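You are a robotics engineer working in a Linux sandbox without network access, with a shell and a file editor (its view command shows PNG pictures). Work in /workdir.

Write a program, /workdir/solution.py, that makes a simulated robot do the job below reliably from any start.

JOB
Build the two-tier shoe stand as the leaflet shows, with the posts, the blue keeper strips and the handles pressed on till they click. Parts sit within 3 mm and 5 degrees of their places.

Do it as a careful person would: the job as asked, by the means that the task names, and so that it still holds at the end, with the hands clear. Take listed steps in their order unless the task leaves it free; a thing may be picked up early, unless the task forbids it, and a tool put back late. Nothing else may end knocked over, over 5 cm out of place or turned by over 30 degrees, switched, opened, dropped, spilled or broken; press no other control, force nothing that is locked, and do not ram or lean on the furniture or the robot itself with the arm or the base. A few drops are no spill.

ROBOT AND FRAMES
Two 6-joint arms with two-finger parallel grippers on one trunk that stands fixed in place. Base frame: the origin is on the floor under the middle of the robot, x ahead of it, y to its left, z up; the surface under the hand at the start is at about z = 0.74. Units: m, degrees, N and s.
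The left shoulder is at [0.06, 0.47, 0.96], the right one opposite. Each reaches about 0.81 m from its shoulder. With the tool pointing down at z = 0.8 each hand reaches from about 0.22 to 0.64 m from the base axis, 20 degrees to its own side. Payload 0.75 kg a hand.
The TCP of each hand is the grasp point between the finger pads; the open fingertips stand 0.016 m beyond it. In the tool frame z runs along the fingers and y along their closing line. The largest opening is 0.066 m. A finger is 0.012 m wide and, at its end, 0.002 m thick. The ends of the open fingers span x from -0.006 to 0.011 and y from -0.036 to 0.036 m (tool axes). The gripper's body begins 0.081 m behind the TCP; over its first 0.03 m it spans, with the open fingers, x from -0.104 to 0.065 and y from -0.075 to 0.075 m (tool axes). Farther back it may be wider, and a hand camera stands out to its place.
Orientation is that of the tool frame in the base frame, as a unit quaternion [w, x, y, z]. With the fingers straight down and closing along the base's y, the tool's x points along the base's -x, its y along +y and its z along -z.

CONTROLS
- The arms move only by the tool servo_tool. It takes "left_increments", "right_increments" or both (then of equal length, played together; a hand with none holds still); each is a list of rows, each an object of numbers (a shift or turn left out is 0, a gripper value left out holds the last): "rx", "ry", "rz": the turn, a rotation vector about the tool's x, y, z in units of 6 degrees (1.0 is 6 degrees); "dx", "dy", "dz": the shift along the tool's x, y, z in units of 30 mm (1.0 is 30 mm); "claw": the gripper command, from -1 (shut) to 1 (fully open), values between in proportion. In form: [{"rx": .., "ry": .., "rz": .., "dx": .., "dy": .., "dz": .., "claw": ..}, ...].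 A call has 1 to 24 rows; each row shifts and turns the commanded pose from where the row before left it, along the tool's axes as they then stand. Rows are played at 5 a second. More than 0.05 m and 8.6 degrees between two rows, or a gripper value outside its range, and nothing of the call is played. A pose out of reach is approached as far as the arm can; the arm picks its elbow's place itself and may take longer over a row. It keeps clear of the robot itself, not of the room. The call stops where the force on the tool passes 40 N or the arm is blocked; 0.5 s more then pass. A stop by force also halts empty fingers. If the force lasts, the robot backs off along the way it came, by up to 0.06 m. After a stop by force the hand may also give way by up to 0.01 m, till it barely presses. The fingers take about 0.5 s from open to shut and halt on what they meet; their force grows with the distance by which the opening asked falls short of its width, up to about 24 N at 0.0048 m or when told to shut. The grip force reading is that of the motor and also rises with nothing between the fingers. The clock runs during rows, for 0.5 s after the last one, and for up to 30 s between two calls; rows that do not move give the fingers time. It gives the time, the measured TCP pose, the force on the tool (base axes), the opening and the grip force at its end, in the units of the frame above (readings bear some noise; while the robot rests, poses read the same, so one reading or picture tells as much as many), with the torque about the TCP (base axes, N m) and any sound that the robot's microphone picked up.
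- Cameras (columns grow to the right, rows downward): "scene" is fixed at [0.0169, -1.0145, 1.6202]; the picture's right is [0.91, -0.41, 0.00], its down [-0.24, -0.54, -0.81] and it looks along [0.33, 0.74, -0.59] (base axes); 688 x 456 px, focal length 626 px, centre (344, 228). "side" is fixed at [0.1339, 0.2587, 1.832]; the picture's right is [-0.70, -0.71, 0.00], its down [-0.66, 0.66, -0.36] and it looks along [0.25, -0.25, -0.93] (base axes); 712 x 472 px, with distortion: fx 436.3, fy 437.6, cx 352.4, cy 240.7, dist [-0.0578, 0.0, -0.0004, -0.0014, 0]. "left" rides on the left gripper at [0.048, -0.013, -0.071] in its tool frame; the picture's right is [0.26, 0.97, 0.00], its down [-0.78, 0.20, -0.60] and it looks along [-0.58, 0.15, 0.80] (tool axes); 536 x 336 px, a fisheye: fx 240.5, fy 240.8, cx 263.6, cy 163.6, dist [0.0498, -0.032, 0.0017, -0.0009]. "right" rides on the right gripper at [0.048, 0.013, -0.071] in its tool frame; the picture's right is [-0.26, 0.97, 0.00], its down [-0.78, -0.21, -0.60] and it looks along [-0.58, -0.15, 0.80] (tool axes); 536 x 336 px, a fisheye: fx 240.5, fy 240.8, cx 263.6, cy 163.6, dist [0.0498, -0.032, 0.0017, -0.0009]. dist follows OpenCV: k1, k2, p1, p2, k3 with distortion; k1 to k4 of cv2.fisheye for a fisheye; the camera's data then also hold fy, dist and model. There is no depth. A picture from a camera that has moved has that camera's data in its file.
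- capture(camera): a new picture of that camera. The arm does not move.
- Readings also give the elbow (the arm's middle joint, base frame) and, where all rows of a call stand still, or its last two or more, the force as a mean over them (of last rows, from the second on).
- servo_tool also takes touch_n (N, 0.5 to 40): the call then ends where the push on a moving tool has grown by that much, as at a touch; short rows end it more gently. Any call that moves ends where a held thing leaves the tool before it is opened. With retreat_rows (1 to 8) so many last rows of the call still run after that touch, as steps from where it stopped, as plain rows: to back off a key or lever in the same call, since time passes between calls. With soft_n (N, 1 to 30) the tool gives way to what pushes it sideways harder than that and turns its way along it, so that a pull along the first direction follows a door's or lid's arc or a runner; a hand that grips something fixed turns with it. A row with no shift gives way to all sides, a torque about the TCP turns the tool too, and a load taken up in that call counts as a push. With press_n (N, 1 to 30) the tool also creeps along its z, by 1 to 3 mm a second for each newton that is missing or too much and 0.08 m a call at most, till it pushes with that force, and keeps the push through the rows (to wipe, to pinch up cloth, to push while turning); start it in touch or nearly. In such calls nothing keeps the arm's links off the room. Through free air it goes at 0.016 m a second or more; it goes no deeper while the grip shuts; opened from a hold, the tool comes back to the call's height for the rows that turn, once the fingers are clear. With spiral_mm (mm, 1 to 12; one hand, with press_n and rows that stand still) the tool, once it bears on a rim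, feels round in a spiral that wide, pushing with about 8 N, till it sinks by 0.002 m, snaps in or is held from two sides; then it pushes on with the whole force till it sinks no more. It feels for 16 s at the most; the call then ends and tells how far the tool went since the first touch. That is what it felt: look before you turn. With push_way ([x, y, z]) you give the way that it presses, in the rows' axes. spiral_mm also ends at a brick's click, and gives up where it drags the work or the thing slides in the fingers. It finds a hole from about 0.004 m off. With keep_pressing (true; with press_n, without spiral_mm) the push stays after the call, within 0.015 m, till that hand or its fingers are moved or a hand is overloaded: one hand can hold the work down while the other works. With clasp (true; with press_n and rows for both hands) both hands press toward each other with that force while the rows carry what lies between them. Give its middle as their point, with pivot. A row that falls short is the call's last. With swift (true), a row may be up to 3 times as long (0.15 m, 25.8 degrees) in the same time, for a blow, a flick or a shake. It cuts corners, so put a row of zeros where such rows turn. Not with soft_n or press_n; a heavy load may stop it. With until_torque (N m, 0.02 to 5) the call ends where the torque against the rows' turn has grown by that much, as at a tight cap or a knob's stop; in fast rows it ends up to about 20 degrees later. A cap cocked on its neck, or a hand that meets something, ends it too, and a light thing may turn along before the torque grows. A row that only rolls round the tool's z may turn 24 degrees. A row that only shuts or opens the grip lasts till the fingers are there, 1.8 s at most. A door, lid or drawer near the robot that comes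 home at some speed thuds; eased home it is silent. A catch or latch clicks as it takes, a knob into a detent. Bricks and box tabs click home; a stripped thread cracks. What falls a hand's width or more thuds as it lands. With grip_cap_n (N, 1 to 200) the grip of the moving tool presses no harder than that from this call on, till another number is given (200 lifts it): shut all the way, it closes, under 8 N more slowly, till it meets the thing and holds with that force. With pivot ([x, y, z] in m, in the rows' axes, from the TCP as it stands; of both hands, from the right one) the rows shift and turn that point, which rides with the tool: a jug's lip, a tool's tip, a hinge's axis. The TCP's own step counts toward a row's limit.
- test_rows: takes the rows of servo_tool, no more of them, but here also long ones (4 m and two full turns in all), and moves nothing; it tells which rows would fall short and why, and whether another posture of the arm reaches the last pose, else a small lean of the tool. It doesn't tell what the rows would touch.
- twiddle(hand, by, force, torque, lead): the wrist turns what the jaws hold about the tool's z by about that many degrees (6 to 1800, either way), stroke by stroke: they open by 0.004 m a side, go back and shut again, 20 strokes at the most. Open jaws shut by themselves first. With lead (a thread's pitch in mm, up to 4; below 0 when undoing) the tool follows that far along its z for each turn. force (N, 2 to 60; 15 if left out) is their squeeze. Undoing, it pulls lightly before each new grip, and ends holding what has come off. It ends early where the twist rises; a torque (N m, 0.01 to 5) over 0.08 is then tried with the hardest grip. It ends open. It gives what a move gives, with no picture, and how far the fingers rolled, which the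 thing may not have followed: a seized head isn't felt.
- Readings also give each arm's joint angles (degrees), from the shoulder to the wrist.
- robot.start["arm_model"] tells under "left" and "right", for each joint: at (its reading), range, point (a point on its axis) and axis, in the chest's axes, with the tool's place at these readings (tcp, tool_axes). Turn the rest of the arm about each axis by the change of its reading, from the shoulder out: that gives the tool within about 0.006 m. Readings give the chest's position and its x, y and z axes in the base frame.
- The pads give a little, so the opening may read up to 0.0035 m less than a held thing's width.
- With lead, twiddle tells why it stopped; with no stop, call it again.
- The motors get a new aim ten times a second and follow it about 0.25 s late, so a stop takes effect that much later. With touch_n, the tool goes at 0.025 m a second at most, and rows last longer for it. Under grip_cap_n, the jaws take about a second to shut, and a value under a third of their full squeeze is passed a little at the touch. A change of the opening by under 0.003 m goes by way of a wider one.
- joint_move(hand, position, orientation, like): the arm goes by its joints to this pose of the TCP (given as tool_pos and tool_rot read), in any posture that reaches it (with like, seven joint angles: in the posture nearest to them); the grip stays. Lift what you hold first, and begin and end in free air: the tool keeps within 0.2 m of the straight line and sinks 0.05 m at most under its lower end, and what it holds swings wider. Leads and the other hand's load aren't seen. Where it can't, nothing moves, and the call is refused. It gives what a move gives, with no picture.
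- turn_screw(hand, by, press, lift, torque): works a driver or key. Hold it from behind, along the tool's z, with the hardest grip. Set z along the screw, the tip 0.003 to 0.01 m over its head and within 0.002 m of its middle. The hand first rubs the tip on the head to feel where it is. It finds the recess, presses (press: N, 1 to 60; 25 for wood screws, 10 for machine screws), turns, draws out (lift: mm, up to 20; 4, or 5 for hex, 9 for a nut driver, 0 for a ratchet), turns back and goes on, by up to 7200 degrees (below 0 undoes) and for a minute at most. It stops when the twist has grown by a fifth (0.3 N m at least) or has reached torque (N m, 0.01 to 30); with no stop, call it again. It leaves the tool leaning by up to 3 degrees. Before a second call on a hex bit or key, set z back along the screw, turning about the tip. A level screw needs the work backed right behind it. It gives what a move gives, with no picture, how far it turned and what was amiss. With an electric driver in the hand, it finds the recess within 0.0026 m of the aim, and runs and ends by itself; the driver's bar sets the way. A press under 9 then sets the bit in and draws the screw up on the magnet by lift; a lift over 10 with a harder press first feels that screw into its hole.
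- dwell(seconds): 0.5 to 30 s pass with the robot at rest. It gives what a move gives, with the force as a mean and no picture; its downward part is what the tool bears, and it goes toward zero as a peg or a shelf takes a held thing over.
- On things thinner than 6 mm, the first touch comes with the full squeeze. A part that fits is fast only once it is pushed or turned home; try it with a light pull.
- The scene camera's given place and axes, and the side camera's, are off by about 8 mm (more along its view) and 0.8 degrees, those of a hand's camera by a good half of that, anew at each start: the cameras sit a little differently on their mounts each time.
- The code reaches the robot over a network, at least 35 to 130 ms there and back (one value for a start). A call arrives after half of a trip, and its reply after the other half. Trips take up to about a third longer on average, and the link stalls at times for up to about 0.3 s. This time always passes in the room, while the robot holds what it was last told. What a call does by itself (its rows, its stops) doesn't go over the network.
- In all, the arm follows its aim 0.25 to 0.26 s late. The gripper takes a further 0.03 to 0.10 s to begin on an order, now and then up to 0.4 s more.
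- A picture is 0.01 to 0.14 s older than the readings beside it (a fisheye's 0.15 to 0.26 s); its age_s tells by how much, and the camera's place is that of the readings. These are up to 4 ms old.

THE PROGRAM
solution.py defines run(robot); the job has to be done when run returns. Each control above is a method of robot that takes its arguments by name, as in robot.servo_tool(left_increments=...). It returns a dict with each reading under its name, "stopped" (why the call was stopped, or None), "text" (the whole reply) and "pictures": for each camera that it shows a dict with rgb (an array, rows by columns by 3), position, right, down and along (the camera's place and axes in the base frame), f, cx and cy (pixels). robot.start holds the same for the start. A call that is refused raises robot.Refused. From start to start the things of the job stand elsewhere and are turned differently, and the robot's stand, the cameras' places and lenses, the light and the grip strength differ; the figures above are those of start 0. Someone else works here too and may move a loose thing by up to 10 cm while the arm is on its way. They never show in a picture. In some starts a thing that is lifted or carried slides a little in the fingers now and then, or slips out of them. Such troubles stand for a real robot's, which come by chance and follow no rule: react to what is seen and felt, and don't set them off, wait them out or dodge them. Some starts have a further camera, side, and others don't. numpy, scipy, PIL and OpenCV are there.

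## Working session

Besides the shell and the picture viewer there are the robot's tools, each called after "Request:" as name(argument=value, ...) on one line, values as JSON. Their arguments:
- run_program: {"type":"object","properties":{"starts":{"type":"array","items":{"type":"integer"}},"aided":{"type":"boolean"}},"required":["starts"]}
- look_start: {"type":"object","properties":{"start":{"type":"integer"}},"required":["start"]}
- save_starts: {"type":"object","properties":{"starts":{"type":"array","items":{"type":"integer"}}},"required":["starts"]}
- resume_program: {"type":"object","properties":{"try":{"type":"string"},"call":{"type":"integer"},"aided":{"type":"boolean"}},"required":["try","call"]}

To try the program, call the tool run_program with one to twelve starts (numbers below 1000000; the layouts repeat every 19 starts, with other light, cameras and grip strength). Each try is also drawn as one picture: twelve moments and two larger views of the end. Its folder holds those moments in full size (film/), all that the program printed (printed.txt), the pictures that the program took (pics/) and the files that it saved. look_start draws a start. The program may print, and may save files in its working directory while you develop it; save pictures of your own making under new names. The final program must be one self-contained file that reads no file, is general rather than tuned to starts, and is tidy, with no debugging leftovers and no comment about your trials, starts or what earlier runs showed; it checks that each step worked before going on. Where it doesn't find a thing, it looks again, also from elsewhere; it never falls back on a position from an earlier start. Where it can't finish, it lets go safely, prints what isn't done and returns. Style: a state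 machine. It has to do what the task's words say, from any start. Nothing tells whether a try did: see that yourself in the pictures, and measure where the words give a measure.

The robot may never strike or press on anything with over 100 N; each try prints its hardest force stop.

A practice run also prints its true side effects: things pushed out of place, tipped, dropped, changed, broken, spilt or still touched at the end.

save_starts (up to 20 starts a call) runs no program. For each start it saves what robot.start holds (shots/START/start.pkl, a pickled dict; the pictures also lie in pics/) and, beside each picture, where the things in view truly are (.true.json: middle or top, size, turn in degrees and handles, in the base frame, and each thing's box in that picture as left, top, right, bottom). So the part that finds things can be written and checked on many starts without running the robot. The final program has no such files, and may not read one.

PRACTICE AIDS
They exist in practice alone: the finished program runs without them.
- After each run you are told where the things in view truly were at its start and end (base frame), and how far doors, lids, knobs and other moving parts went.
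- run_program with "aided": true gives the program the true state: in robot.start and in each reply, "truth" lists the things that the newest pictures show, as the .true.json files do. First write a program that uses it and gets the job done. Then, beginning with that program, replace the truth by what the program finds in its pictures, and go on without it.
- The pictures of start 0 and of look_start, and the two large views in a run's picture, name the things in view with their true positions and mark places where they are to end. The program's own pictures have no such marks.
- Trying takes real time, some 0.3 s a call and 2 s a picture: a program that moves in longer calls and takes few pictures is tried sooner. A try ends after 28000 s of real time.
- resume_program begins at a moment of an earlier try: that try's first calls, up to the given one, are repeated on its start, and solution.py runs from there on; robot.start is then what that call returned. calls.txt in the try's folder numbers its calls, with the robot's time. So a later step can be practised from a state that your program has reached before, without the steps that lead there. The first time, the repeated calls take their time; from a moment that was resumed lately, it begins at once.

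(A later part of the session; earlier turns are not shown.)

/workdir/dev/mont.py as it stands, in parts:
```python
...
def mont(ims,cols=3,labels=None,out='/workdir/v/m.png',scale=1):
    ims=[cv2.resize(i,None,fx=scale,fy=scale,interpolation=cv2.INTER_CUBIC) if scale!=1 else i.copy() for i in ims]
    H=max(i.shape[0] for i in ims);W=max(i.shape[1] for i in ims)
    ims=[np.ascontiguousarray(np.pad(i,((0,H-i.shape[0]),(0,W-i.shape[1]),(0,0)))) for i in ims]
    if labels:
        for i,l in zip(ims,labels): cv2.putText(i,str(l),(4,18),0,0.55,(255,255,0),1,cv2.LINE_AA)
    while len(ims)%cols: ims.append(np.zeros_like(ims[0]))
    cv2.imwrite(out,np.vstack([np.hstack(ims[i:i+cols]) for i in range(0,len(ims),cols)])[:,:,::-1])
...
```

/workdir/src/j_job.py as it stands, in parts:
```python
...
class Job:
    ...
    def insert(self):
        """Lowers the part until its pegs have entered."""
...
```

```bash
cd /workdir && ls -la runs/014_start2020 runs/014_start2020/pics | head -70; cat runs/014_start2020/printed.txt; tail -8 runs/014_start2020/calls.txt; ls -d runs/*start2 runs/*start21 runs/*start43; cat dev/trace.py
```

```text
runs/014_start2020:
total 1460
drwxr-xr-x  4 agent agent    4096 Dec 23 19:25 .
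drwxr-xr-x 84 agent agent    4096 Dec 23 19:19 ..
-rw-r--r--  1 agent agent    1024 Jan  1  1970 calls.txt
drwxr-xr-x  2 agent agent    4096 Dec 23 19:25 film
-rw-r--r--  1 agent agent 1365901 Jan  1  1970 film.png
drwxr-xr-x  2 agent agent    4096 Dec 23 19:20 pics
-rw-r--r--  1 agent agent       0 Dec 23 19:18 printed.txt
-rw-r--r--  1 agent agent  106046 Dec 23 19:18 solution.py

runs/014_start2020/pics:
total 6036
drwxr-xr-x 2 agent agent   4096 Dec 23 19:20 .
drwxr-xr-x 4 agent agent   4096 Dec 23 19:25 ..
-rw-r--r-- 1 agent agent    271 Jan  1  1970 000_left.json
-rw-r--r-- 1 agent agent 225233 Jan  1  1970 000_left.png
-rw-r--r-- 1 agent agent    276 Jan  1  1970 000_right.json
-rw-r--r-- 1 agent agent 295930 Jan  1  1970 000_right.png
-rw-r--r-- 1 agent agent    197 Jan  1  1970 000_scene.json
-rw-r--r-- 1 agent agent 433521 Jan  1  1970 000_scene.png
-rw-r--r-- 1 agent agent    275 Jan  1  1970 000_side.json
-rw-r--r-- 1 agent agent 497870 Jan  1  1970 000_side.png
-rw-r--r-- 1 agent agent    272 Jan  1  1970 001_left.json
-rw-r--r-- 1 agent agent 228911 Jan  1  1970 001_left.png
-rw-r--r-- 1 agent agent    277 Jan  1  1970 002_right.json
-rw-r--r-- 1 agent agent 294509 Jan  1  1970 002_right.png
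-rw-r--r-- 1 agent agent    275 Jan  1  1970 008_left.json
-rw-r--r-- 1 agent agent 228849 Jan  1  1970 008_left.png
-rw-r--r-- 1 agent agent    272 Jan  1  1970 012_left.json
-rw-r--r-- 1 agent agent 215232 Jan  1  1970 012_left.png
-rw-r--r-- 1 agent agent    275 Jan  1  1970 016_left.json
-rw-r--r-- 1 agent agent 206639 Jan  1  1970 016_left.png
-rw-r--r-- 1 agent agent    267 Jan  1  1970 020_left.json
-rw-r--r-- 1 agent agent 224345 Jan  1  1970 020_left.png
-rw-r--r-- 1 agent agent    274 Jan  1  1970 023_left.json
-rw-r--r-- 1 agent agent 223975 Jan  1  1970 023_left.png
-rw-r--r-- 1 agent agent    275 Jan  1  1970 027_left.json
-rw-r--r-- 1 agent agent 209367 Jan  1  1970 027_left.png
-rw-r--r-- 1 agent agent    273 Jan  1  1970 030_left.json
-rw-r--r-- 1 agent agent 215855 Jan  1  1970 030_left.png
-rw-r--r-- 1 agent agent    272 Jan  1  1970 034_left.json
-rw-r--r-- 1 agent agent 207666 Jan  1  1970 034_left.png
-rw-r--r-- 1 agent agent    270 Jan  1  1970 038_right.json
-rw-r--r-- 1 agent agent 296387 Jan  1  1970 038_right.png
-rw-r--r-- 1 agent agent    275 Jan  1  1970 042_right.json
-rw-r--r-- 1 agent agent 297781 Jan  1  1970 042_right.png
-rw-r--r-- 1 agent agent    278 Jan  1  1970 046_right.json
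-rw-r--r-- 1 agent agent 287285 Jan  1  1970 046_right.png
-rw-r--r-- 1 agent agent    269 Jan  1  1970 050_right.json
-rw-r--r-- 1 agent agent 290022 Jan  1  1970 050_right.png
-rw-r--r-- 1 agent agent    275 Jan  1  1970 053_right.json
-rw-r--r-- 1 agent agent 293025 Jan  1  1970 053_right.png
-rw-r--r-- 1 agent agent    272 Jan  1  1970 057_right.json
-rw-r--r-- 1 agent agent 292764 Jan  1  1970 057_right.png
-rw-r--r-- 1 agent agent    277 Jan  1  1970 060_right.json
-rw-r--r-- 1 agent agent 291148 Jan  1  1970 060_right.png
-rw-r--r-- 1 agent agent    273 Jan  1  1970 064_right.json
-rw-r--r-- 1 agent agent 287329 Jan  1  1970 064_right.png
45 72.4 s joint_move
46 72.5 s capture
47 75.5 s servo_tool
48 76.3 s joint_move
49 76.4 s capture
50 79.4 s servo_tool
51 80.2 s joint_move
52 80.3 s capture
runs/005_start2
runs/006_start2
runs/006_start21
runs/006_start43
runs/007_start2
runs/007_start43


# ======== development tracing
_TR = open('trace.txt', 'w'); _OBS = [0]
def _overlay(view, edges):
    im = cv2.resize(np.clip(view.rgb * 210, 0, 255).astype(np.uint8), None, fx=2, fy=2, interpolation=cv2.INTER_CUBIC)
    for e in edges:
        if e.view is not view: continue
        P = (view.project(apply(e.part.T, e.point)) + .5) * 2 - .5
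        for p, f, m, pol in zip(P, e.found, e.misses(), e.polarity):
            c = ((0, 255, 0) if pol else (0, 255, 255)) if f and abs(m) < 1 else ((255, 0, 0) if pol else (255, 150, 0))
            cv2.circle(im, (int(round(p[0] * 16)), int(round(p[1] * 16))), 10, c, -1, cv2.LINE_AA, 4)
    return im
def _support(fit, part, view):
    one = Fit.__new__(Fit); one.edges = [e for e in fit.edges if e.view is view]
    return one.support(part)
def trace(*a):
    px = globals().get('PROXY')
    t = next((l[2]['time_s'] for l in px.log[::-1] if 'time_s' in l[2]), 0) if px else 0
    if a[0] == 'observed':
        fit, views = a[1:]; _OBS[0] += 1
        cv2.imwrite('o%03d.jpg' % _OBS[0], np.hstack([_overlay(v, fit.edges) for v in views])[..., ::-1], [cv2.IMWRITE_JPEG_QUALITY, 80])
        a = ('obs', _OBS[0], *['%s %s' % (b.shape.name.split()[-1], ','.join('%d:%.2f' % _support(fit, b, v) for v in views)) for b in fit.bodies if isinstance(b, Part)])
        a += tuple('| %s %s' % ('view' if isinstance(p.body, View) else p.body.shape.name.split()[-1], ' '.join('%.1f' % x for x in difference(p.body.T, p.rest if p.carrier is None else p.carrier.T @ p.rest) / np.repeat([MM, DEG], 3))) for p in fit.priors)
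    if a[0] == 'stages':
        h = HANDLING[JOB.slot.shape]
        a = ('stages', *['%s(%.0f,%.0f l%.0f%s)' % (s.arm.side[0], *apply(h.grasps[s.grasp], (PAD_X, 0, .007))[::2] / MM, np.degrees(np.arccos(-s.T[2, 2])), 'v' if s.T[2, 0] < 0 else '^') for s in a[1]])
    if a[0] == 'STATE' and px and JOB.frame:
        NOTES.append((len(px.log), a[1], _snapshot(JOB)))
    print('%4d %4.0f' % (len(px.log) - 1 if px else 0, t), *a, file=_TR, flush=True)
def _snapshot(j):
    ix = lambda p: j.parts.index(p) if p in j.parts else None
    return dict(parts=[(p.shape.name, p.T.copy()) for p in j.parts], site=j.site and j.site.T, slots=[(s.name, ix(s.part)) for s in j.slots], part=ix(j.part), slot=j.slot and j.slot.name,
        stages=[(s.arm.side, s.T, s.grasp) for s in j.stages or []],
        arms=[dict(model={k: v.copy() for k, v in vars(a.model).items()}, aim=a.aim.copy(), way=a.way.copy(), opening=a.opening, colour=a.table_colour, load=ix(a.load), grasp=a.grasp) for a in j.arms])
_job_init = Job.__init__
def _init(self, robot):
    global JOB
    JOB = self; _job_init(self, robot)
Job.__init__ = _init
```

View /workdir/runs/014_start2020/film.png

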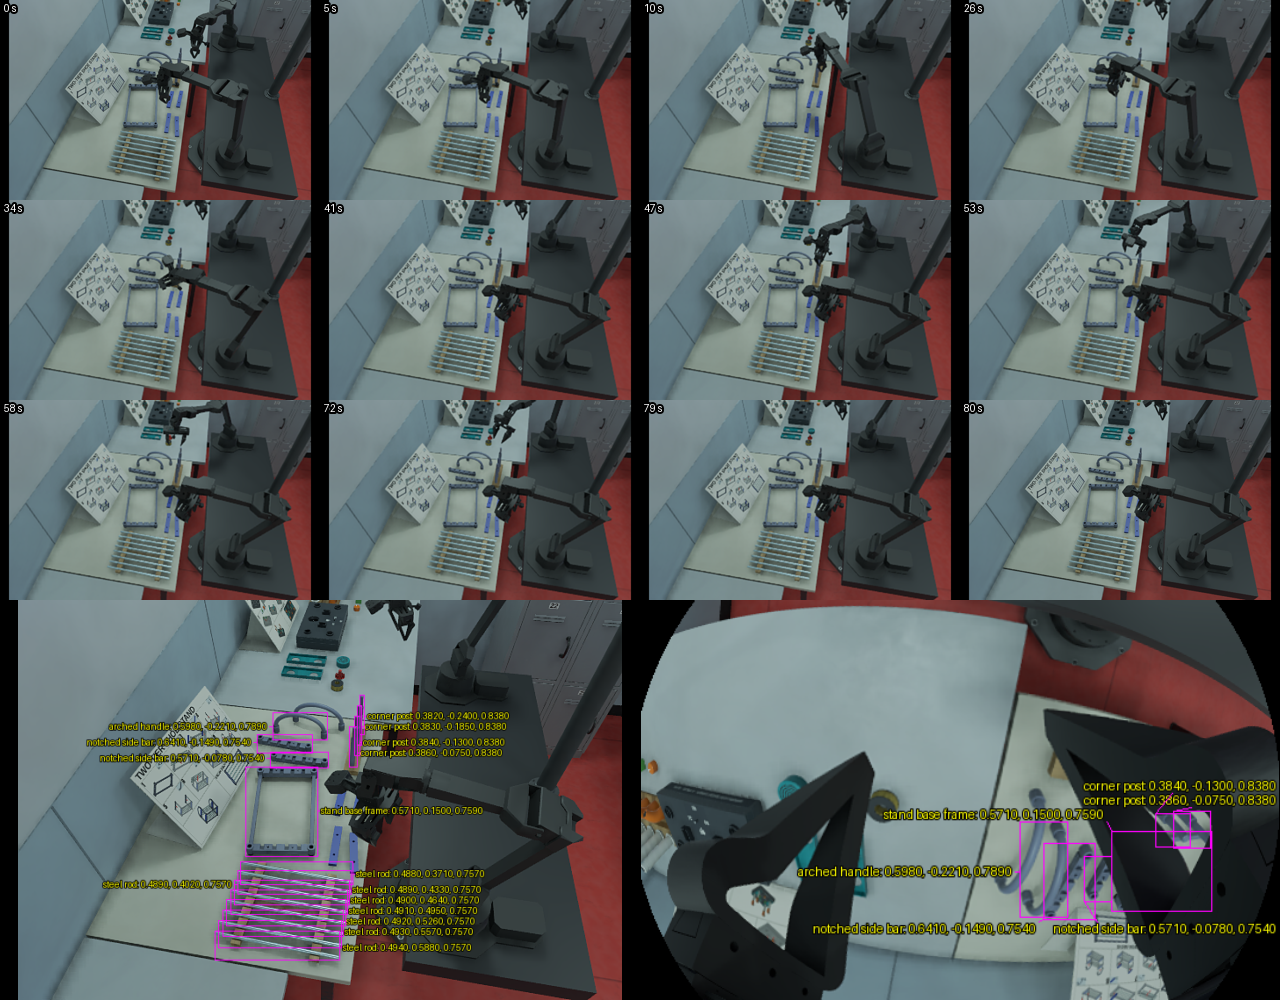

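```bash
cd /workdir; for d in runs/005_start2 runs/006_start2 runs/006_start21 runs/006_start43 runs/007_start2 runs/007_start43; do echo "== $d"; tail -2 $d/calls.txt; tail -5 $d/printed.txt | cut -c1-200; done; echo; for d in runs/014_*; do stat -c '%y %n' $d/solution.py $d/pics $d/film $d | cut -c12-19,36- | tr '\n' ' '; echo; sed -n '52,54p' $d/calls.txt | tr '\n' ' '; echo; done; free -m; nproc; cat /sys/fs/cgroup/memory.max /sys/fs/cgroup/memory.peak /sys/fs/cgroup/memory.events 2>/dev/null
```

```text
== runs/005_start2
== runs/006_start2
122 107.2 s servo_tool
123 108.8 s servo_tool
           ~~~~~~~~~~~~^^
Refused: row 1 steps farther than a row can; nothing moved
== runs/006_start21
122 102.9 s servo_tool
123 104.4 s servo_tool
           ~~~~~~~~~~~~^^
Refused: row 1 steps farther than a row can; nothing moved
== runs/006_start43
122 105.5 s servo_tool
123 107.0 s servo_tool
           ~~~~~~~~~~~~^^
Refused: row 1 steps farther than a row can; nothing moved
== runs/007_start2
159 251.0 s servo_tool
160 255.9 s servo_tool
real 263 s, cpu 1 s
== runs/007_start43
159 249.1 s servo_tool
160 253.8 s servo_tool
real 254 s, cpu 1 s

19:19:04 runs/014_start2012/solution.py 20:12:03 runs/014_start2012/pics 20:13:06 runs/014_start2012/film 20:13:06 runs/014_start2012 
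52 77.8 s capture 53 82.1 s servo_tool 54 83.8 s joint_move 
19:18:13 runs/014_start2013/solution.py 20:09:34 runs/014_start2013/pics 20:10:36 runs/014_start2013/film 20:10:36 runs/014_start2013 
52 78.9 s capture 53 83.1 s servo_tool 54 84.6 s joint_move 
19:18:16 runs/014_start2014/solution.py 20:08:55 runs/014_start2014/pics 20:09:45 runs/014_start2014/film 20:09:46 runs/014_start2014 
52 78.0 s capture 53 82.3 s servo_tool 54 84.0 s joint_move 
19:19:02 runs/014_start2015/solution.py 20:09:59 runs/014_start2015/pics 20:11:05 runs/014_start2015/film 20:11:05 runs/014_start2015 
52 76.7 s capture 53 81.4 s servo_tool 54 83.0 s joint_move 
19:17:32 runs/014_start2016/solution.py 20:10:57 runs/014_start2016/pics 20:11:57 runs/014_start2016/film 20:11:57 runs/014_start2016 
52 78.4 s capture 53 82.0 s servo_tool 54 83.0 s joint_move 
19:17:33 runs/014_start2017/solution.py 20:14:50 runs/014_start2017/pics 20:15:43 runs/014_start2017/film 20:15:43 runs/014_start2017 
52 77.4 s capture 53 81.3 s servo_tool 54 82.4 s joint_move 
19:19:10 runs/014_start2018/solution.py 20:11:53 runs/014_start2018/pics 20:12:52 runs/014_start2018/film 20:12:52 runs/014_start2018 
52 81.9 s capture 53 85.2 s servo_tool 54 86.7 s joint_move 
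19:17:32 runs/014_start2019/solution.py 20:08:08 runs/014_start2019/pics 20:09:17 runs/014_start2019/film 20:09:18 runs/014_start2019 
52 80.0 s capture 53 84.1 s servo_tool 54 85.3 s joint_move 
19:18:12 runs/014_start2020/solution.py 19:20:14 runs/014_start2020/pics 19:25:08 runs/014_start2020/film 19:25:08 runs/014_start2020 
52 80.3 s capture 
19:17:33 runs/014_start2021/solution.py 20:10:08 runs/014_start2021/pics 20:11:16 runs/014_start2021/film 20:11:16 runs/014_start2021 
52 79.3 s capture 53 83.1 s servo_tool 54 84.2 s joint_move 
19:19:08 runs/014_start2022/solution.py 20:10:05 runs/014_start2022/pics 20:11:06 runs/014_start2022/film 20:11:06 runs/014_start2022 
52 77.7 s capture 53 83.1 s servo_tool 54 86.1 s servo_tool 
19:18:16 runs/014_start2023/solution.py 20:11:12 runs/014_start2023/pics 20:12:09 runs/014_start2023/film 20:12:09 runs/014_start2023 
52 82.5 s capture 53 86.5 s servo_tool 54 87.6 s joint_move 
               total        used        free      shared  buff/cache   available
Mem:            3984         323        3696          13         177        3661
Swap:              0           0           0
2tail: cannot open 'runs/005_start2/calls.txt' for reading: No such file or directory
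```

```bash
cd /workdir && cat dev/tsurvey.py; cat dev/tail.py; cat runs/014_start2020/pics/008_left.json; cat dev/env.py; cat dev/logs.py
```

```text
exec(open('/workdir/dev/rejob.py').read())
for run in RUNS(sys.argv[1]):
    path,log,notes=load(run);s=notes[0][2];t=time.time()
    views=[view_at(path,log,s,i) for i in range(3,notes[0][0]) if log[i][0]=='capture'];L=[]
    trace=lambda*a:L.append(a)
    sv=Survey(views,[Part(FRAME,s['parts'][0][1])]);out=[]
    for shape,n in((STRIP,4),(POST,4),(HANDLE,2),(BAR,2),(ROD,8),(HOLDERS[0],1),(HOLDERS[1],1))[int(os.environ.get('FIRST',0)):int(os.environ.get('LAST',9))]:
        L.clear();f=sv.find_resting(shape,n+int(os.environ.get('MORE',0)),RESTS[shape][:1]);sc=[a[1] for a in L if a[0]=='score']
        old=[T[:3,3] for nm,T in s['parts'] if nm==shape.name] or [np.mean([T[:3,3] for nm,T in s['parts'] if nm==shape.name.split()[0]],0)*(1,1,0)+Z*TABLE]
        d=[norm(np.array(old)-p.T[:3,3]).min()/MM for p in f]
        st=[a for a in L if a[0]=='stock'];k=len(LOOK_ALIKES.get(shape,[0]));g=[sorted(st[i:i+k],key=lambda a:-a[5]) for i in range(0,len(st),k)]
        out.append('%s %d/%d sc%.2f sh%.2f d%.0f up%.2f'%(shape.name[-4:],len(f),len(sc),sc[-1],min(x[0][4] for x in g),max(d,default=-1),min((p.T[2,2] for p in f),default=0))+(' alt%.2f'%max(x[1][5]/max(x[0][5],1) for x in g) if k>1 else ''))
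    print(run,' | '.join(out),'%.0fs'%(time.time()-t),flush=True)
    if os.environ.get('STRAY'):
        out=[];t=time.time()
        for shape in HANDLING:
            p=[p for p in sv.known if p.shape is shape][-1];s2=Survey(best_views(views,p,5),[q for q in sv.known if q is not p]);L.clear()
            f=s2.find(shape,1,s2.strays(shape),STRAY_DOUBT)
            out.append(shape.name[-4:]+' '+str([a[1] for a in L if a[0]=='score']).replace('np.float64','')+(str(np.round(difference(HANDLING[shape].twin_near(f[0].T,p.T),p.T)/np.repeat([MM,DEG],3)).astype(int).tolist()) if f else ' none'))
        print('    ',' | '.join(out),'%.0fs'%(time.time()-t),flush=True)


# ======== development harness (not part of the final program)
import pickle as _pk, signal as _sg, time as _tm, traceback as _tb
_real_run = run
NOTES = []
class _Proxy:
    def __init__(s, r):
        s._r = r; s.start = r.start; s.Refused = r.Refused; s.t0 = _tm.time()
        s.log = [('start', {}, s._strip(r.start), 0)]
    def _strip(s, rep):
        rep = dict(rep)
        if rep.get('pictures'): rep['pictures'] = {c: {k: v for k, v in p.items() if k != 'rgb'} for c, p in rep['pictures'].items()}
        return rep
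    def __getattr__(s, name):
        f = getattr(s._r, name)
        def call(**kw):
            try: rep = f(**kw)
            except s.Refused as e:
                s.log.append((name, kw, {'refused': str(e)}, _tm.time() - s.t0)); raise
            s.log.append((name, kw, s._strip(rep), _tm.time() - s.t0))
            return rep
        return call
class _Watchdog(BaseException): pass
def _bark(*a): raise _Watchdog()
def run(robot):
    global PROXY
    PROXY = p = _Proxy(robot)
    _sg.signal(_sg.SIGALRM, _bark); _sg.alarm(globals().get('LIMIT', 900))
    try: _real_run(p)
    except _Watchdog: print('WATCHDOG', _tb.format_exc()[-500:])
    except Exception: print('CRASH', _tb.format_exc()[-900:])
    finally:
        _sg.alarm(0); _pk.dump((p.log, NOTES), open('log.pkl', 'wb')); print('real %.0f s, cpu %.0f s' % (_tm.time() - p.t0, _tm.process_time()))
{"position": [0.3136, 0.0079, 1.0738], "right": [-0.4208, 0.9072, -0.0035], "down": [0.7236, 0.3379, 0.6019], "along": [0.5472, 0.2507, -0.7986], "f": 240.5, "cx": 263.6, "cy": 163.6, "fy": 240.8, "dist": [0.0498, -0.032, 0.0017, -0.0009], "model": "fisheye", "age_s": 0.188}import sys,pickle,time,json,glob,os
sys.path.insert(0,'/workdir/dev')
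from mont import mont
from plot import plot
CENTRE_SHIFT=0
for f in sorted(glob.glob('/workdir/src/*.py'))+['/workdir/dev/pshapes.py']: exec(compile(open(f).read(),f,'exec'))
np.set_printoptions(linewidth=200,suppress=True,precision=3)
def overlay(view,edges,scale=2):
    im=cv2.resize(np.clip(view.raw*1.3,0,255).astype(np.uint8),None,fx=scale,fy=scale,interpolation=cv2.INTER_CUBIC)
    for e in edges:
        if e.view is not view: continue
        P=(view.project(apply(e.part.T,e.point))+.5)*scale-.5;m=e.misses()
        for p,f,mm,pol in zip(P,e.found,m,e.polarity):
            c=((0,255,0) if pol else (0,255,255)) if f and abs(mm)<1 else ((255,0,0) if pol else (255,150,0))
            cv2.circle(im,(int(round(p[0]*16)),int(round(p[1]*16))),12,c,-1,cv2.LINE_AA,4)
    return im
def Q(r,side):
    sg=1 if side=='right' else -1;sh=np.array([.06,-.47*sg,.96])
    q=np.array(r[side+'_joint angles'])[[0,1,3,4,5,6]]*[sg,1,1,sg,1,sg]*DEG
    w,x,y,z=r[side+'_tool_rot'];T=pose(r[side+'_tool_pos'],Rotation.from_quat([x,y,z,w]).as_matrix())
    J=jacobian(q);d=difference(T,forward(sh,q)[0]);W=np.array([1/1e-4]*3+[1/(.05*DEG)]*3)
    return q+np.linalg.lstsq(np.vstack([J*W[:,None],np.eye(6)/(.04*DEG)]),np.r_[d*W,np.zeros(6)],rcond=None)[0]
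def truth(st): return json.load(open(f'/workdir/shots/{st%19}/pics/000_scene.true.json'))['things']
def trace(*a): print(*a)
def moves(path):
    """per arm: list of dict(call, aims (rows+1,6), q0, q, F, M, text)"""
    log,notes=pickle.load(open(path+'/log.pkl','rb'));out={'left':[],'right':[]};cmd={};last=log[0][2]
    st={n[0]:n[1] for n in notes if isinstance(n[0],int)};state='survey'
    for sd in out: cmd[sd]=pose(last[sd+'_tool_pos'],Rotation.from_quat(np.roll(last[sd+'_tool_rot'],-1)).as_matrix())
    for i,(name,kw,r,t) in enumerate(log):
        state=st.get(i,state)
        if 'time_s' not in r or i==0: continue
        for sd,sg in (('left',1),('right',-1)):
            sh=np.array([.06,.47*sg,.96]);P=[cmd[sd]]
            if name=='joint_move' and kw['hand']==sd: P.append(pose(kw['position'],Rotation.from_quat(np.roll(kw['orientation'],-1)).as_matrix()))
            for row in kw.get(sd+'_increments',[]):
                P.append(P[-1]@pose(np.array([row.get('d'+c,0) for c in 'xyz'])*.03,turn(np.array([row.get('r'+c,0) for c in 'xyz'])*6*DEG)))
            if len(P)==1: continue
            cmd[sd]=P[-1];odd=bool(r['stopped'] or 'press_n' in kw)
            if odd: cmd[sd]=pose(r[sd+'_tool_pos'],Rotation.from_quat(np.roll(r[sd+'_tool_rot'],-1)).as_matrix())
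            out[sd].append(dict(call=i,name=name,state=state,aims=backward(sh,np.array(P)),q0=Q(last,sd),q=Q(r,sd),F=np.array(r[sd+'_contact_force']),M=np.array(r[sd+'_moment']),text=r['text'],odd=odd,dt=r['time_s']-last['time_s'],width=r[sd+'_grip_width']))
        last=r
    return out
```

Request:
save_starts(starts=[2020])

```text
shots/2020: start.pkl, pics/000_scene.true.json, pics/000_right.true.json, pics/000_left.true.json, pics/000_side.true.json
```

```bash
cd /workdir && ls runs/014_start2016/film; ls runs/014_start2016/pics | tail -6; cat dev/mont.py; python3 - <<'EOF'
from PIL import Image
import glob
for d in sorted(glob.glob('runs/014_*')):
    f=sorted(glob.glob(d+'/film/*.png'));print(d,len(f),Image.open(f[-1]).size,Image.open(d+'/film.png').size)
EOF
```

```text
00_0s.png
01_40s.png
02_78s.png
03_131s.png
04_208s.png
05_303s.png
06_471s.png
07_652s.png
08_857s.png
09_1006s.png
10_1184s.png
11_1359s.png
674_right.json
674_right.png
681_left.json
681_left.png
682_right.json
682_right.png
import cv2,numpy as np,pickle,sys
def mont(ims,cols=3,labels=None,out='/workdir/v/m.png',scale=1):
    ims=[cv2.resize(i,None,fx=scale,fy=scale,interpolation=cv2.INTER_CUBIC) if scale!=1 else i.copy() for i in ims]
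    H=max(i.shape[0] for i in ims);W=max(i.shape[1] for i in ims)
    ims=[np.ascontiguousarray(np.pad(i,((0,H-i.shape[0]),(0,W-i.shape[1]),(0,0)))) for i in ims]
    if labels:
        for i,l in zip(ims,labels): cv2.putText(i,str(l),(4,18),0,0.55,(255,255,0),1,cv2.LINE_AA)
    while len(ims)%cols: ims.append(np.zeros_like(ims[0]))
    cv2.imwrite(out,np.vstack([np.hstack(ims[i:i+cols]) for i in range(0,len(ims),cols)])[:,:,::-1])
if __name__=='__main__':
    LOG=pickle.load(open(sys.argv[1]+'/log.pkl','rb'))[0]
    idx=eval(sys.argv[2])
    mont([list(LOG[i][2]['pictures'].values())[0]['rgb'] for i in idx],int(sys.argv[3]),[f'{i} {LOG[i][0]}' for i in idx],scale=float(sys.argv[4]) if len(sys.argv)>4 else 1)
runs/014_start2012 12 (640, 400) (1280, 1000)
runs/014_start2013 12 (640, 400) (1280, 1000)
runs/014_start2014 12 (640, 400) (1280, 1000)
runs/014_start2015 12 (640, 400) (1280, 1000)
runs/014_start2016 12 (640, 400) (1280, 1000)
runs/014_start2017 12 (640, 400) (1280, 1000)
runs/014_start2018 12 (640, 400) (1280, 1000)
runs/014_start2019 12 (640, 400) (1280, 1000)
runs/014_start2020 12 (640, 400) (1280, 1000)
runs/014_start2021 12 (640, 400) (1280, 1000)
runs/014_start2022 12 (640, 400) (1280, 1000)
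runs/014_start2023 12 (640, 400) (1280, 1000)
```

View /workdir/runs/014_start2017/film.png

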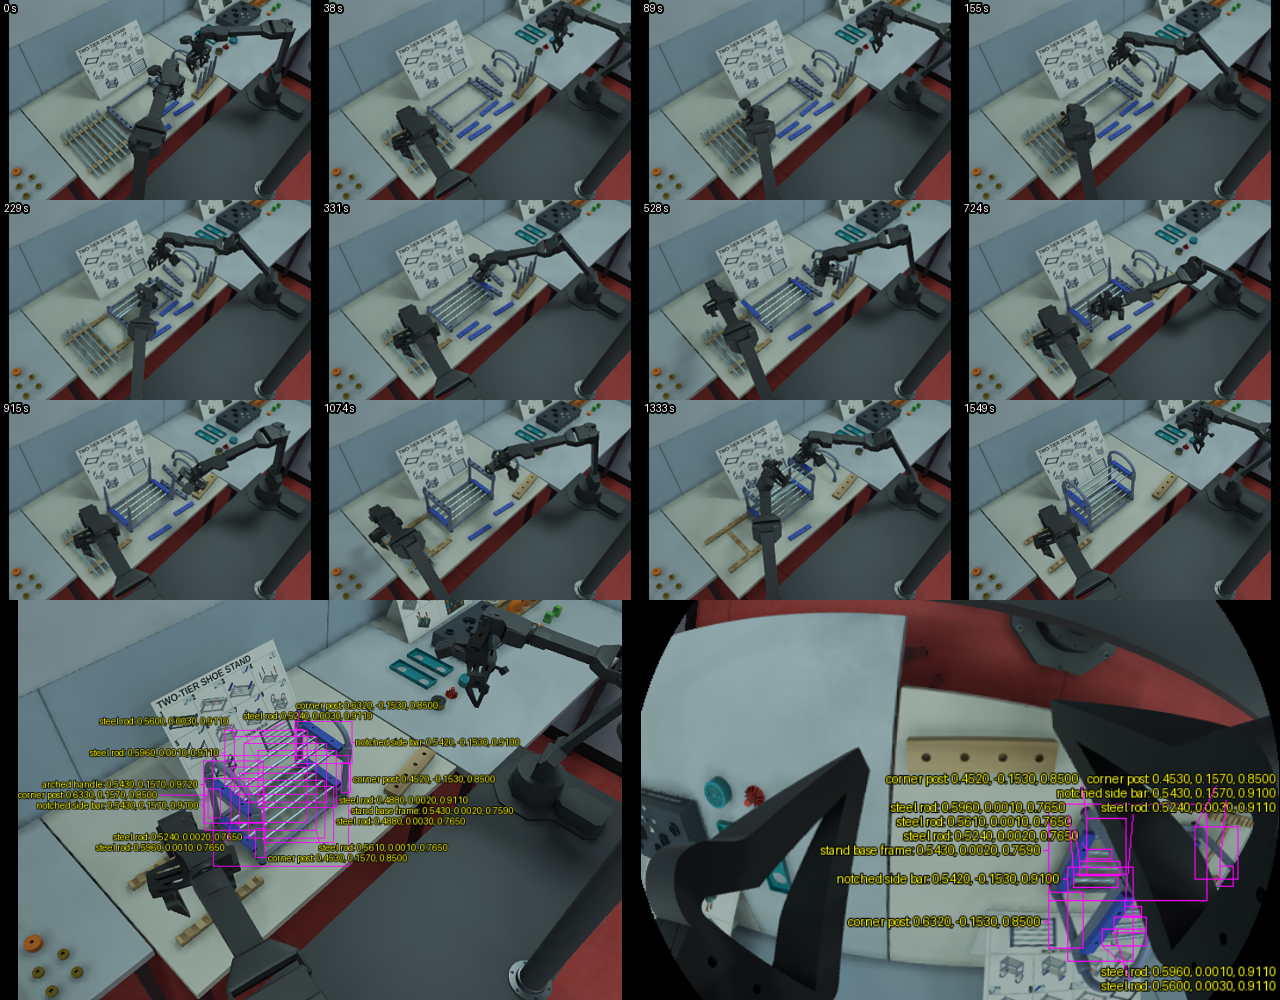

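```bash
cd /workdir && cat > dev/ends.py <<'EOF'
"""Montage of the last film frames of a run, cropped round the blue strips: python3 dev/ends.py 014"""
import sys,glob,cv2,numpy as np
sys.path.insert(0,'/workdir/dev');from mont import mont
ims,labs=[],[]
for d in sorted(glob.glob(f'/workdir/runs/{sys.argv[1]}_*')):
    im=cv2.imread(sorted(glob.glob(d+'/film/*.png'))[-1])[...,::-1];f=cv2.blur(im,(3,3)).astype(float)+3
    b=((f[...,2]/f[...,1]>1.55)&(f[...,2]/f[...,0]>1.6)&(f[...,2]>70)).astype(np.float32)
    y,x=np.unravel_index(cv2.GaussianBlur(b,(0,0),55).argmax(),b.shape)
    x,y=np.clip(x-105,0,430),np.clip(y-105,0,200);ims.append(im[y:y+200,x:x+210]);labs.append(d.split('start')[-1])
mont(ims,4,labs,f'/workdir/v/ends_{sys.argv[1]}.png',2)
EOF
python3 dev/ends.py 014
```

```text
(no output)
```

View /workdir/v/ends_014.png

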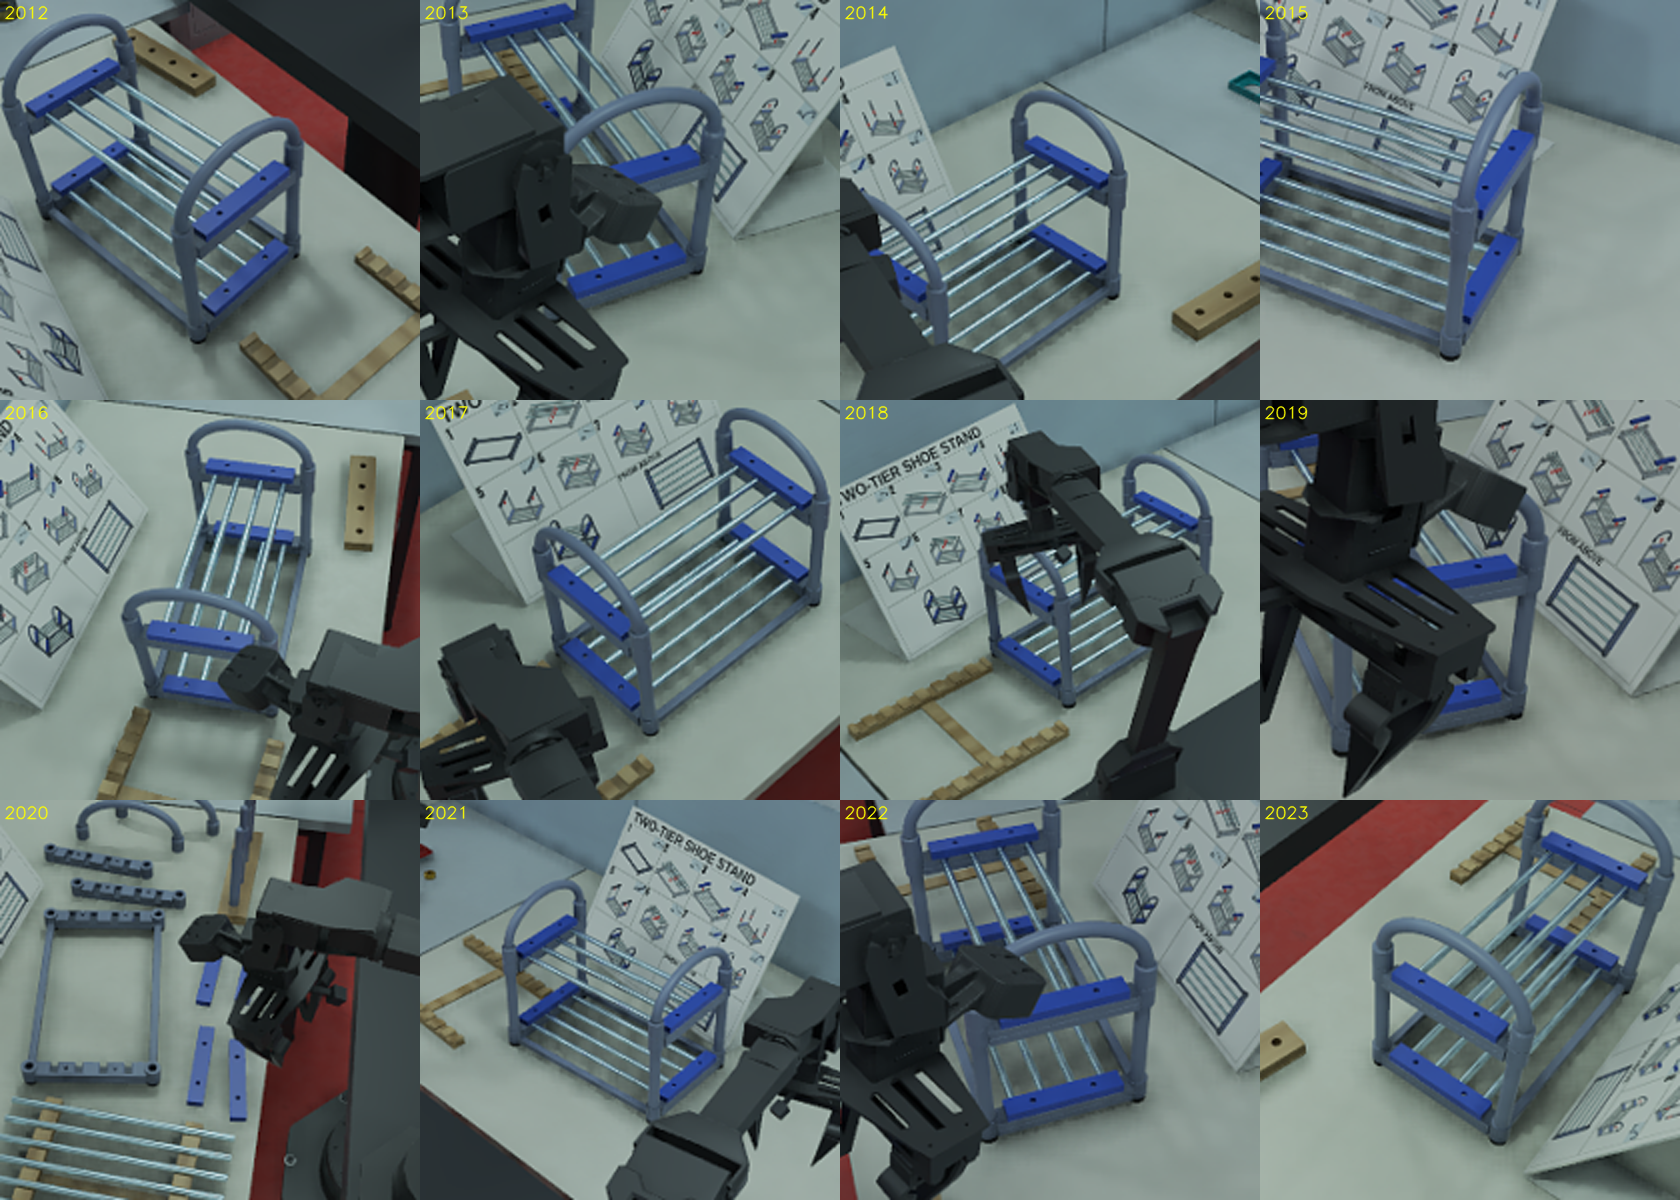

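View /workdir/runs/014_start2018/film.png

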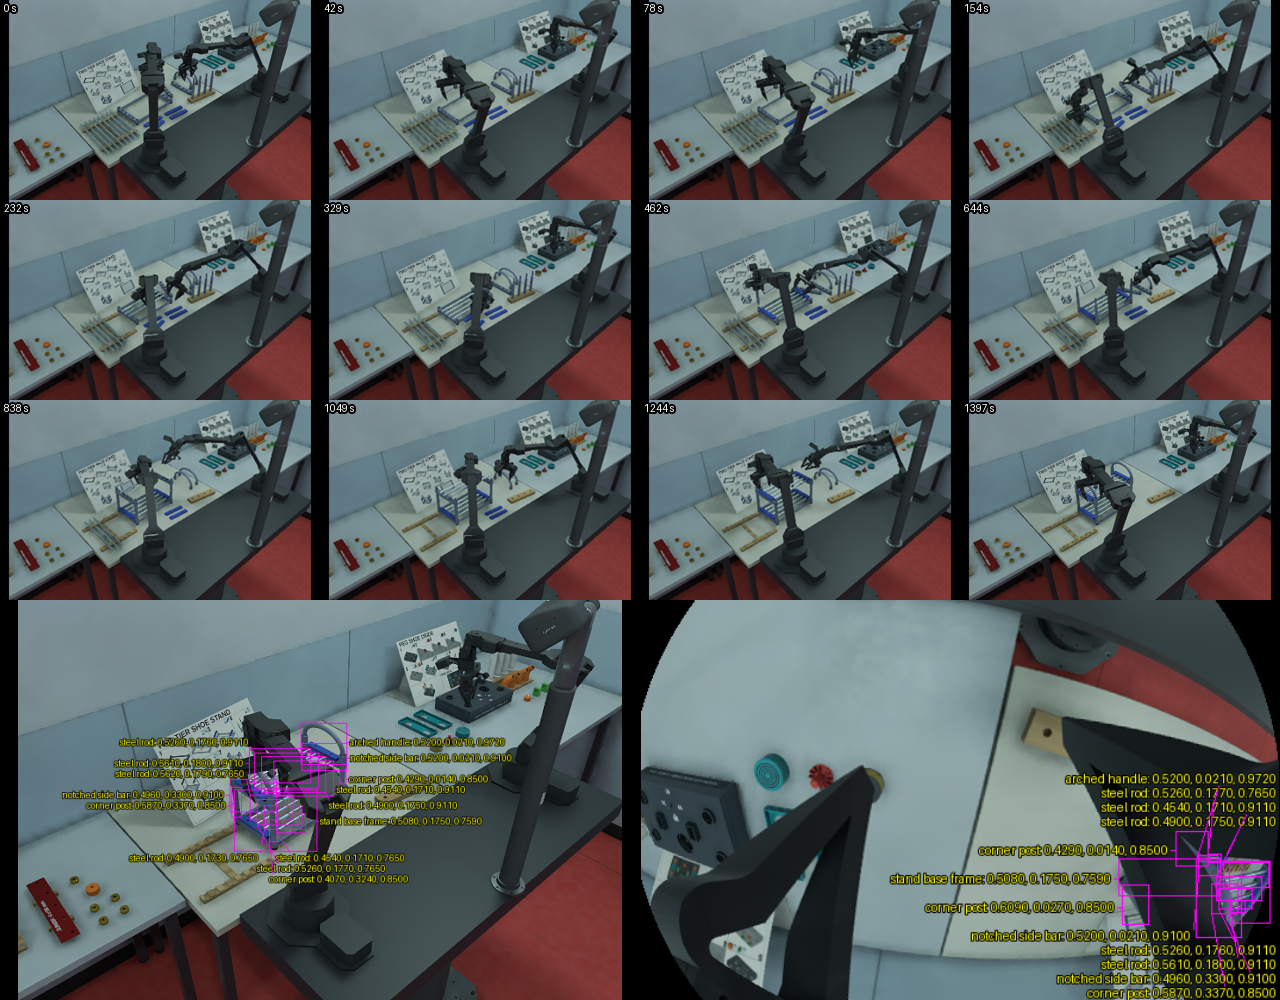

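```bash
cd /workdir && for d in runs/014_*; do echo "$d: $(tail -9 $d/calls.txt | awk '{printf "%s ", $4}')"; done; tail -12 runs/014_start2018/calls.txt; ls runs/014_start2018/pics | tail -4; cat runs/014_start2018/pics/$(ls runs/014_start2018/pics | grep left.json | tail -1)
```

```text
runs/014_start2012: servo_tool servo_tool capture capture servo_tool joint_move servo_tool servo_tool joint_move 
runs/014_start2013: servo_tool servo_tool servo_tool capture capture servo_tool joint_move servo_tool joint_move 
runs/014_start2014: servo_tool servo_tool servo_tool capture capture servo_tool joint_move servo_tool joint_move 
runs/014_start2015: servo_tool servo_tool capture capture servo_tool joint_move servo_tool servo_tool joint_move 
runs/014_start2016: servo_tool servo_tool capture capture servo_tool servo_tool joint_move servo_tool joint_move 
runs/014_start2017: servo_tool servo_tool servo_tool capture capture servo_tool joint_move servo_tool joint_move 
runs/014_start2018: servo_tool servo_tool capture capture servo_tool joint_move servo_tool servo_tool joint_move 
runs/014_start2019: servo_tool servo_tool capture capture servo_tool servo_tool joint_move servo_tool joint_move 
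runs/014_start2020: servo_tool joint_move capture servo_tool joint_move capture servo_tool joint_move capture 
runs/014_start2021: servo_tool servo_tool capture capture servo_tool servo_tool joint_move servo_tool joint_move 
runs/014_start2022: servo_tool servo_tool capture capture servo_tool servo_tool joint_move servo_tool joint_move 
runs/014_start2023: servo_tool servo_tool servo_tool capture capture servo_tool joint_move servo_tool joint_move 
630 1373.5 s servo_tool
631 1375.0 s servo_tool
632 1376.5 s servo_tool
633 1378.9 s servo_tool
634 1380.3 s servo_tool
635 1380.6 s capture
636 1381.0 s capture
637 1387.4 s servo_tool
638 1388.7 s joint_move
639 1394.5 s servo_tool
640 1395.7 s servo_tool
641 1396.8 s joint_move
692_left.json
692_left.png
693_right.json
693_right.png
{"position": [0.5631, 0.1008, 1.1055], "right": [-0.9898, -0.1287, 0.0618], "down": [-0.131, 0.9907, -0.0367], "along": [-0.0565, -0.0444, -0.9975], "f": 240.5, "cx": 263.6, "cy": 163.6, "fy": 240.8, "dist": [0.0498, -0.032, 0.0017, -0.0009], "model": "fisheye", "age_s": 0.208}
```

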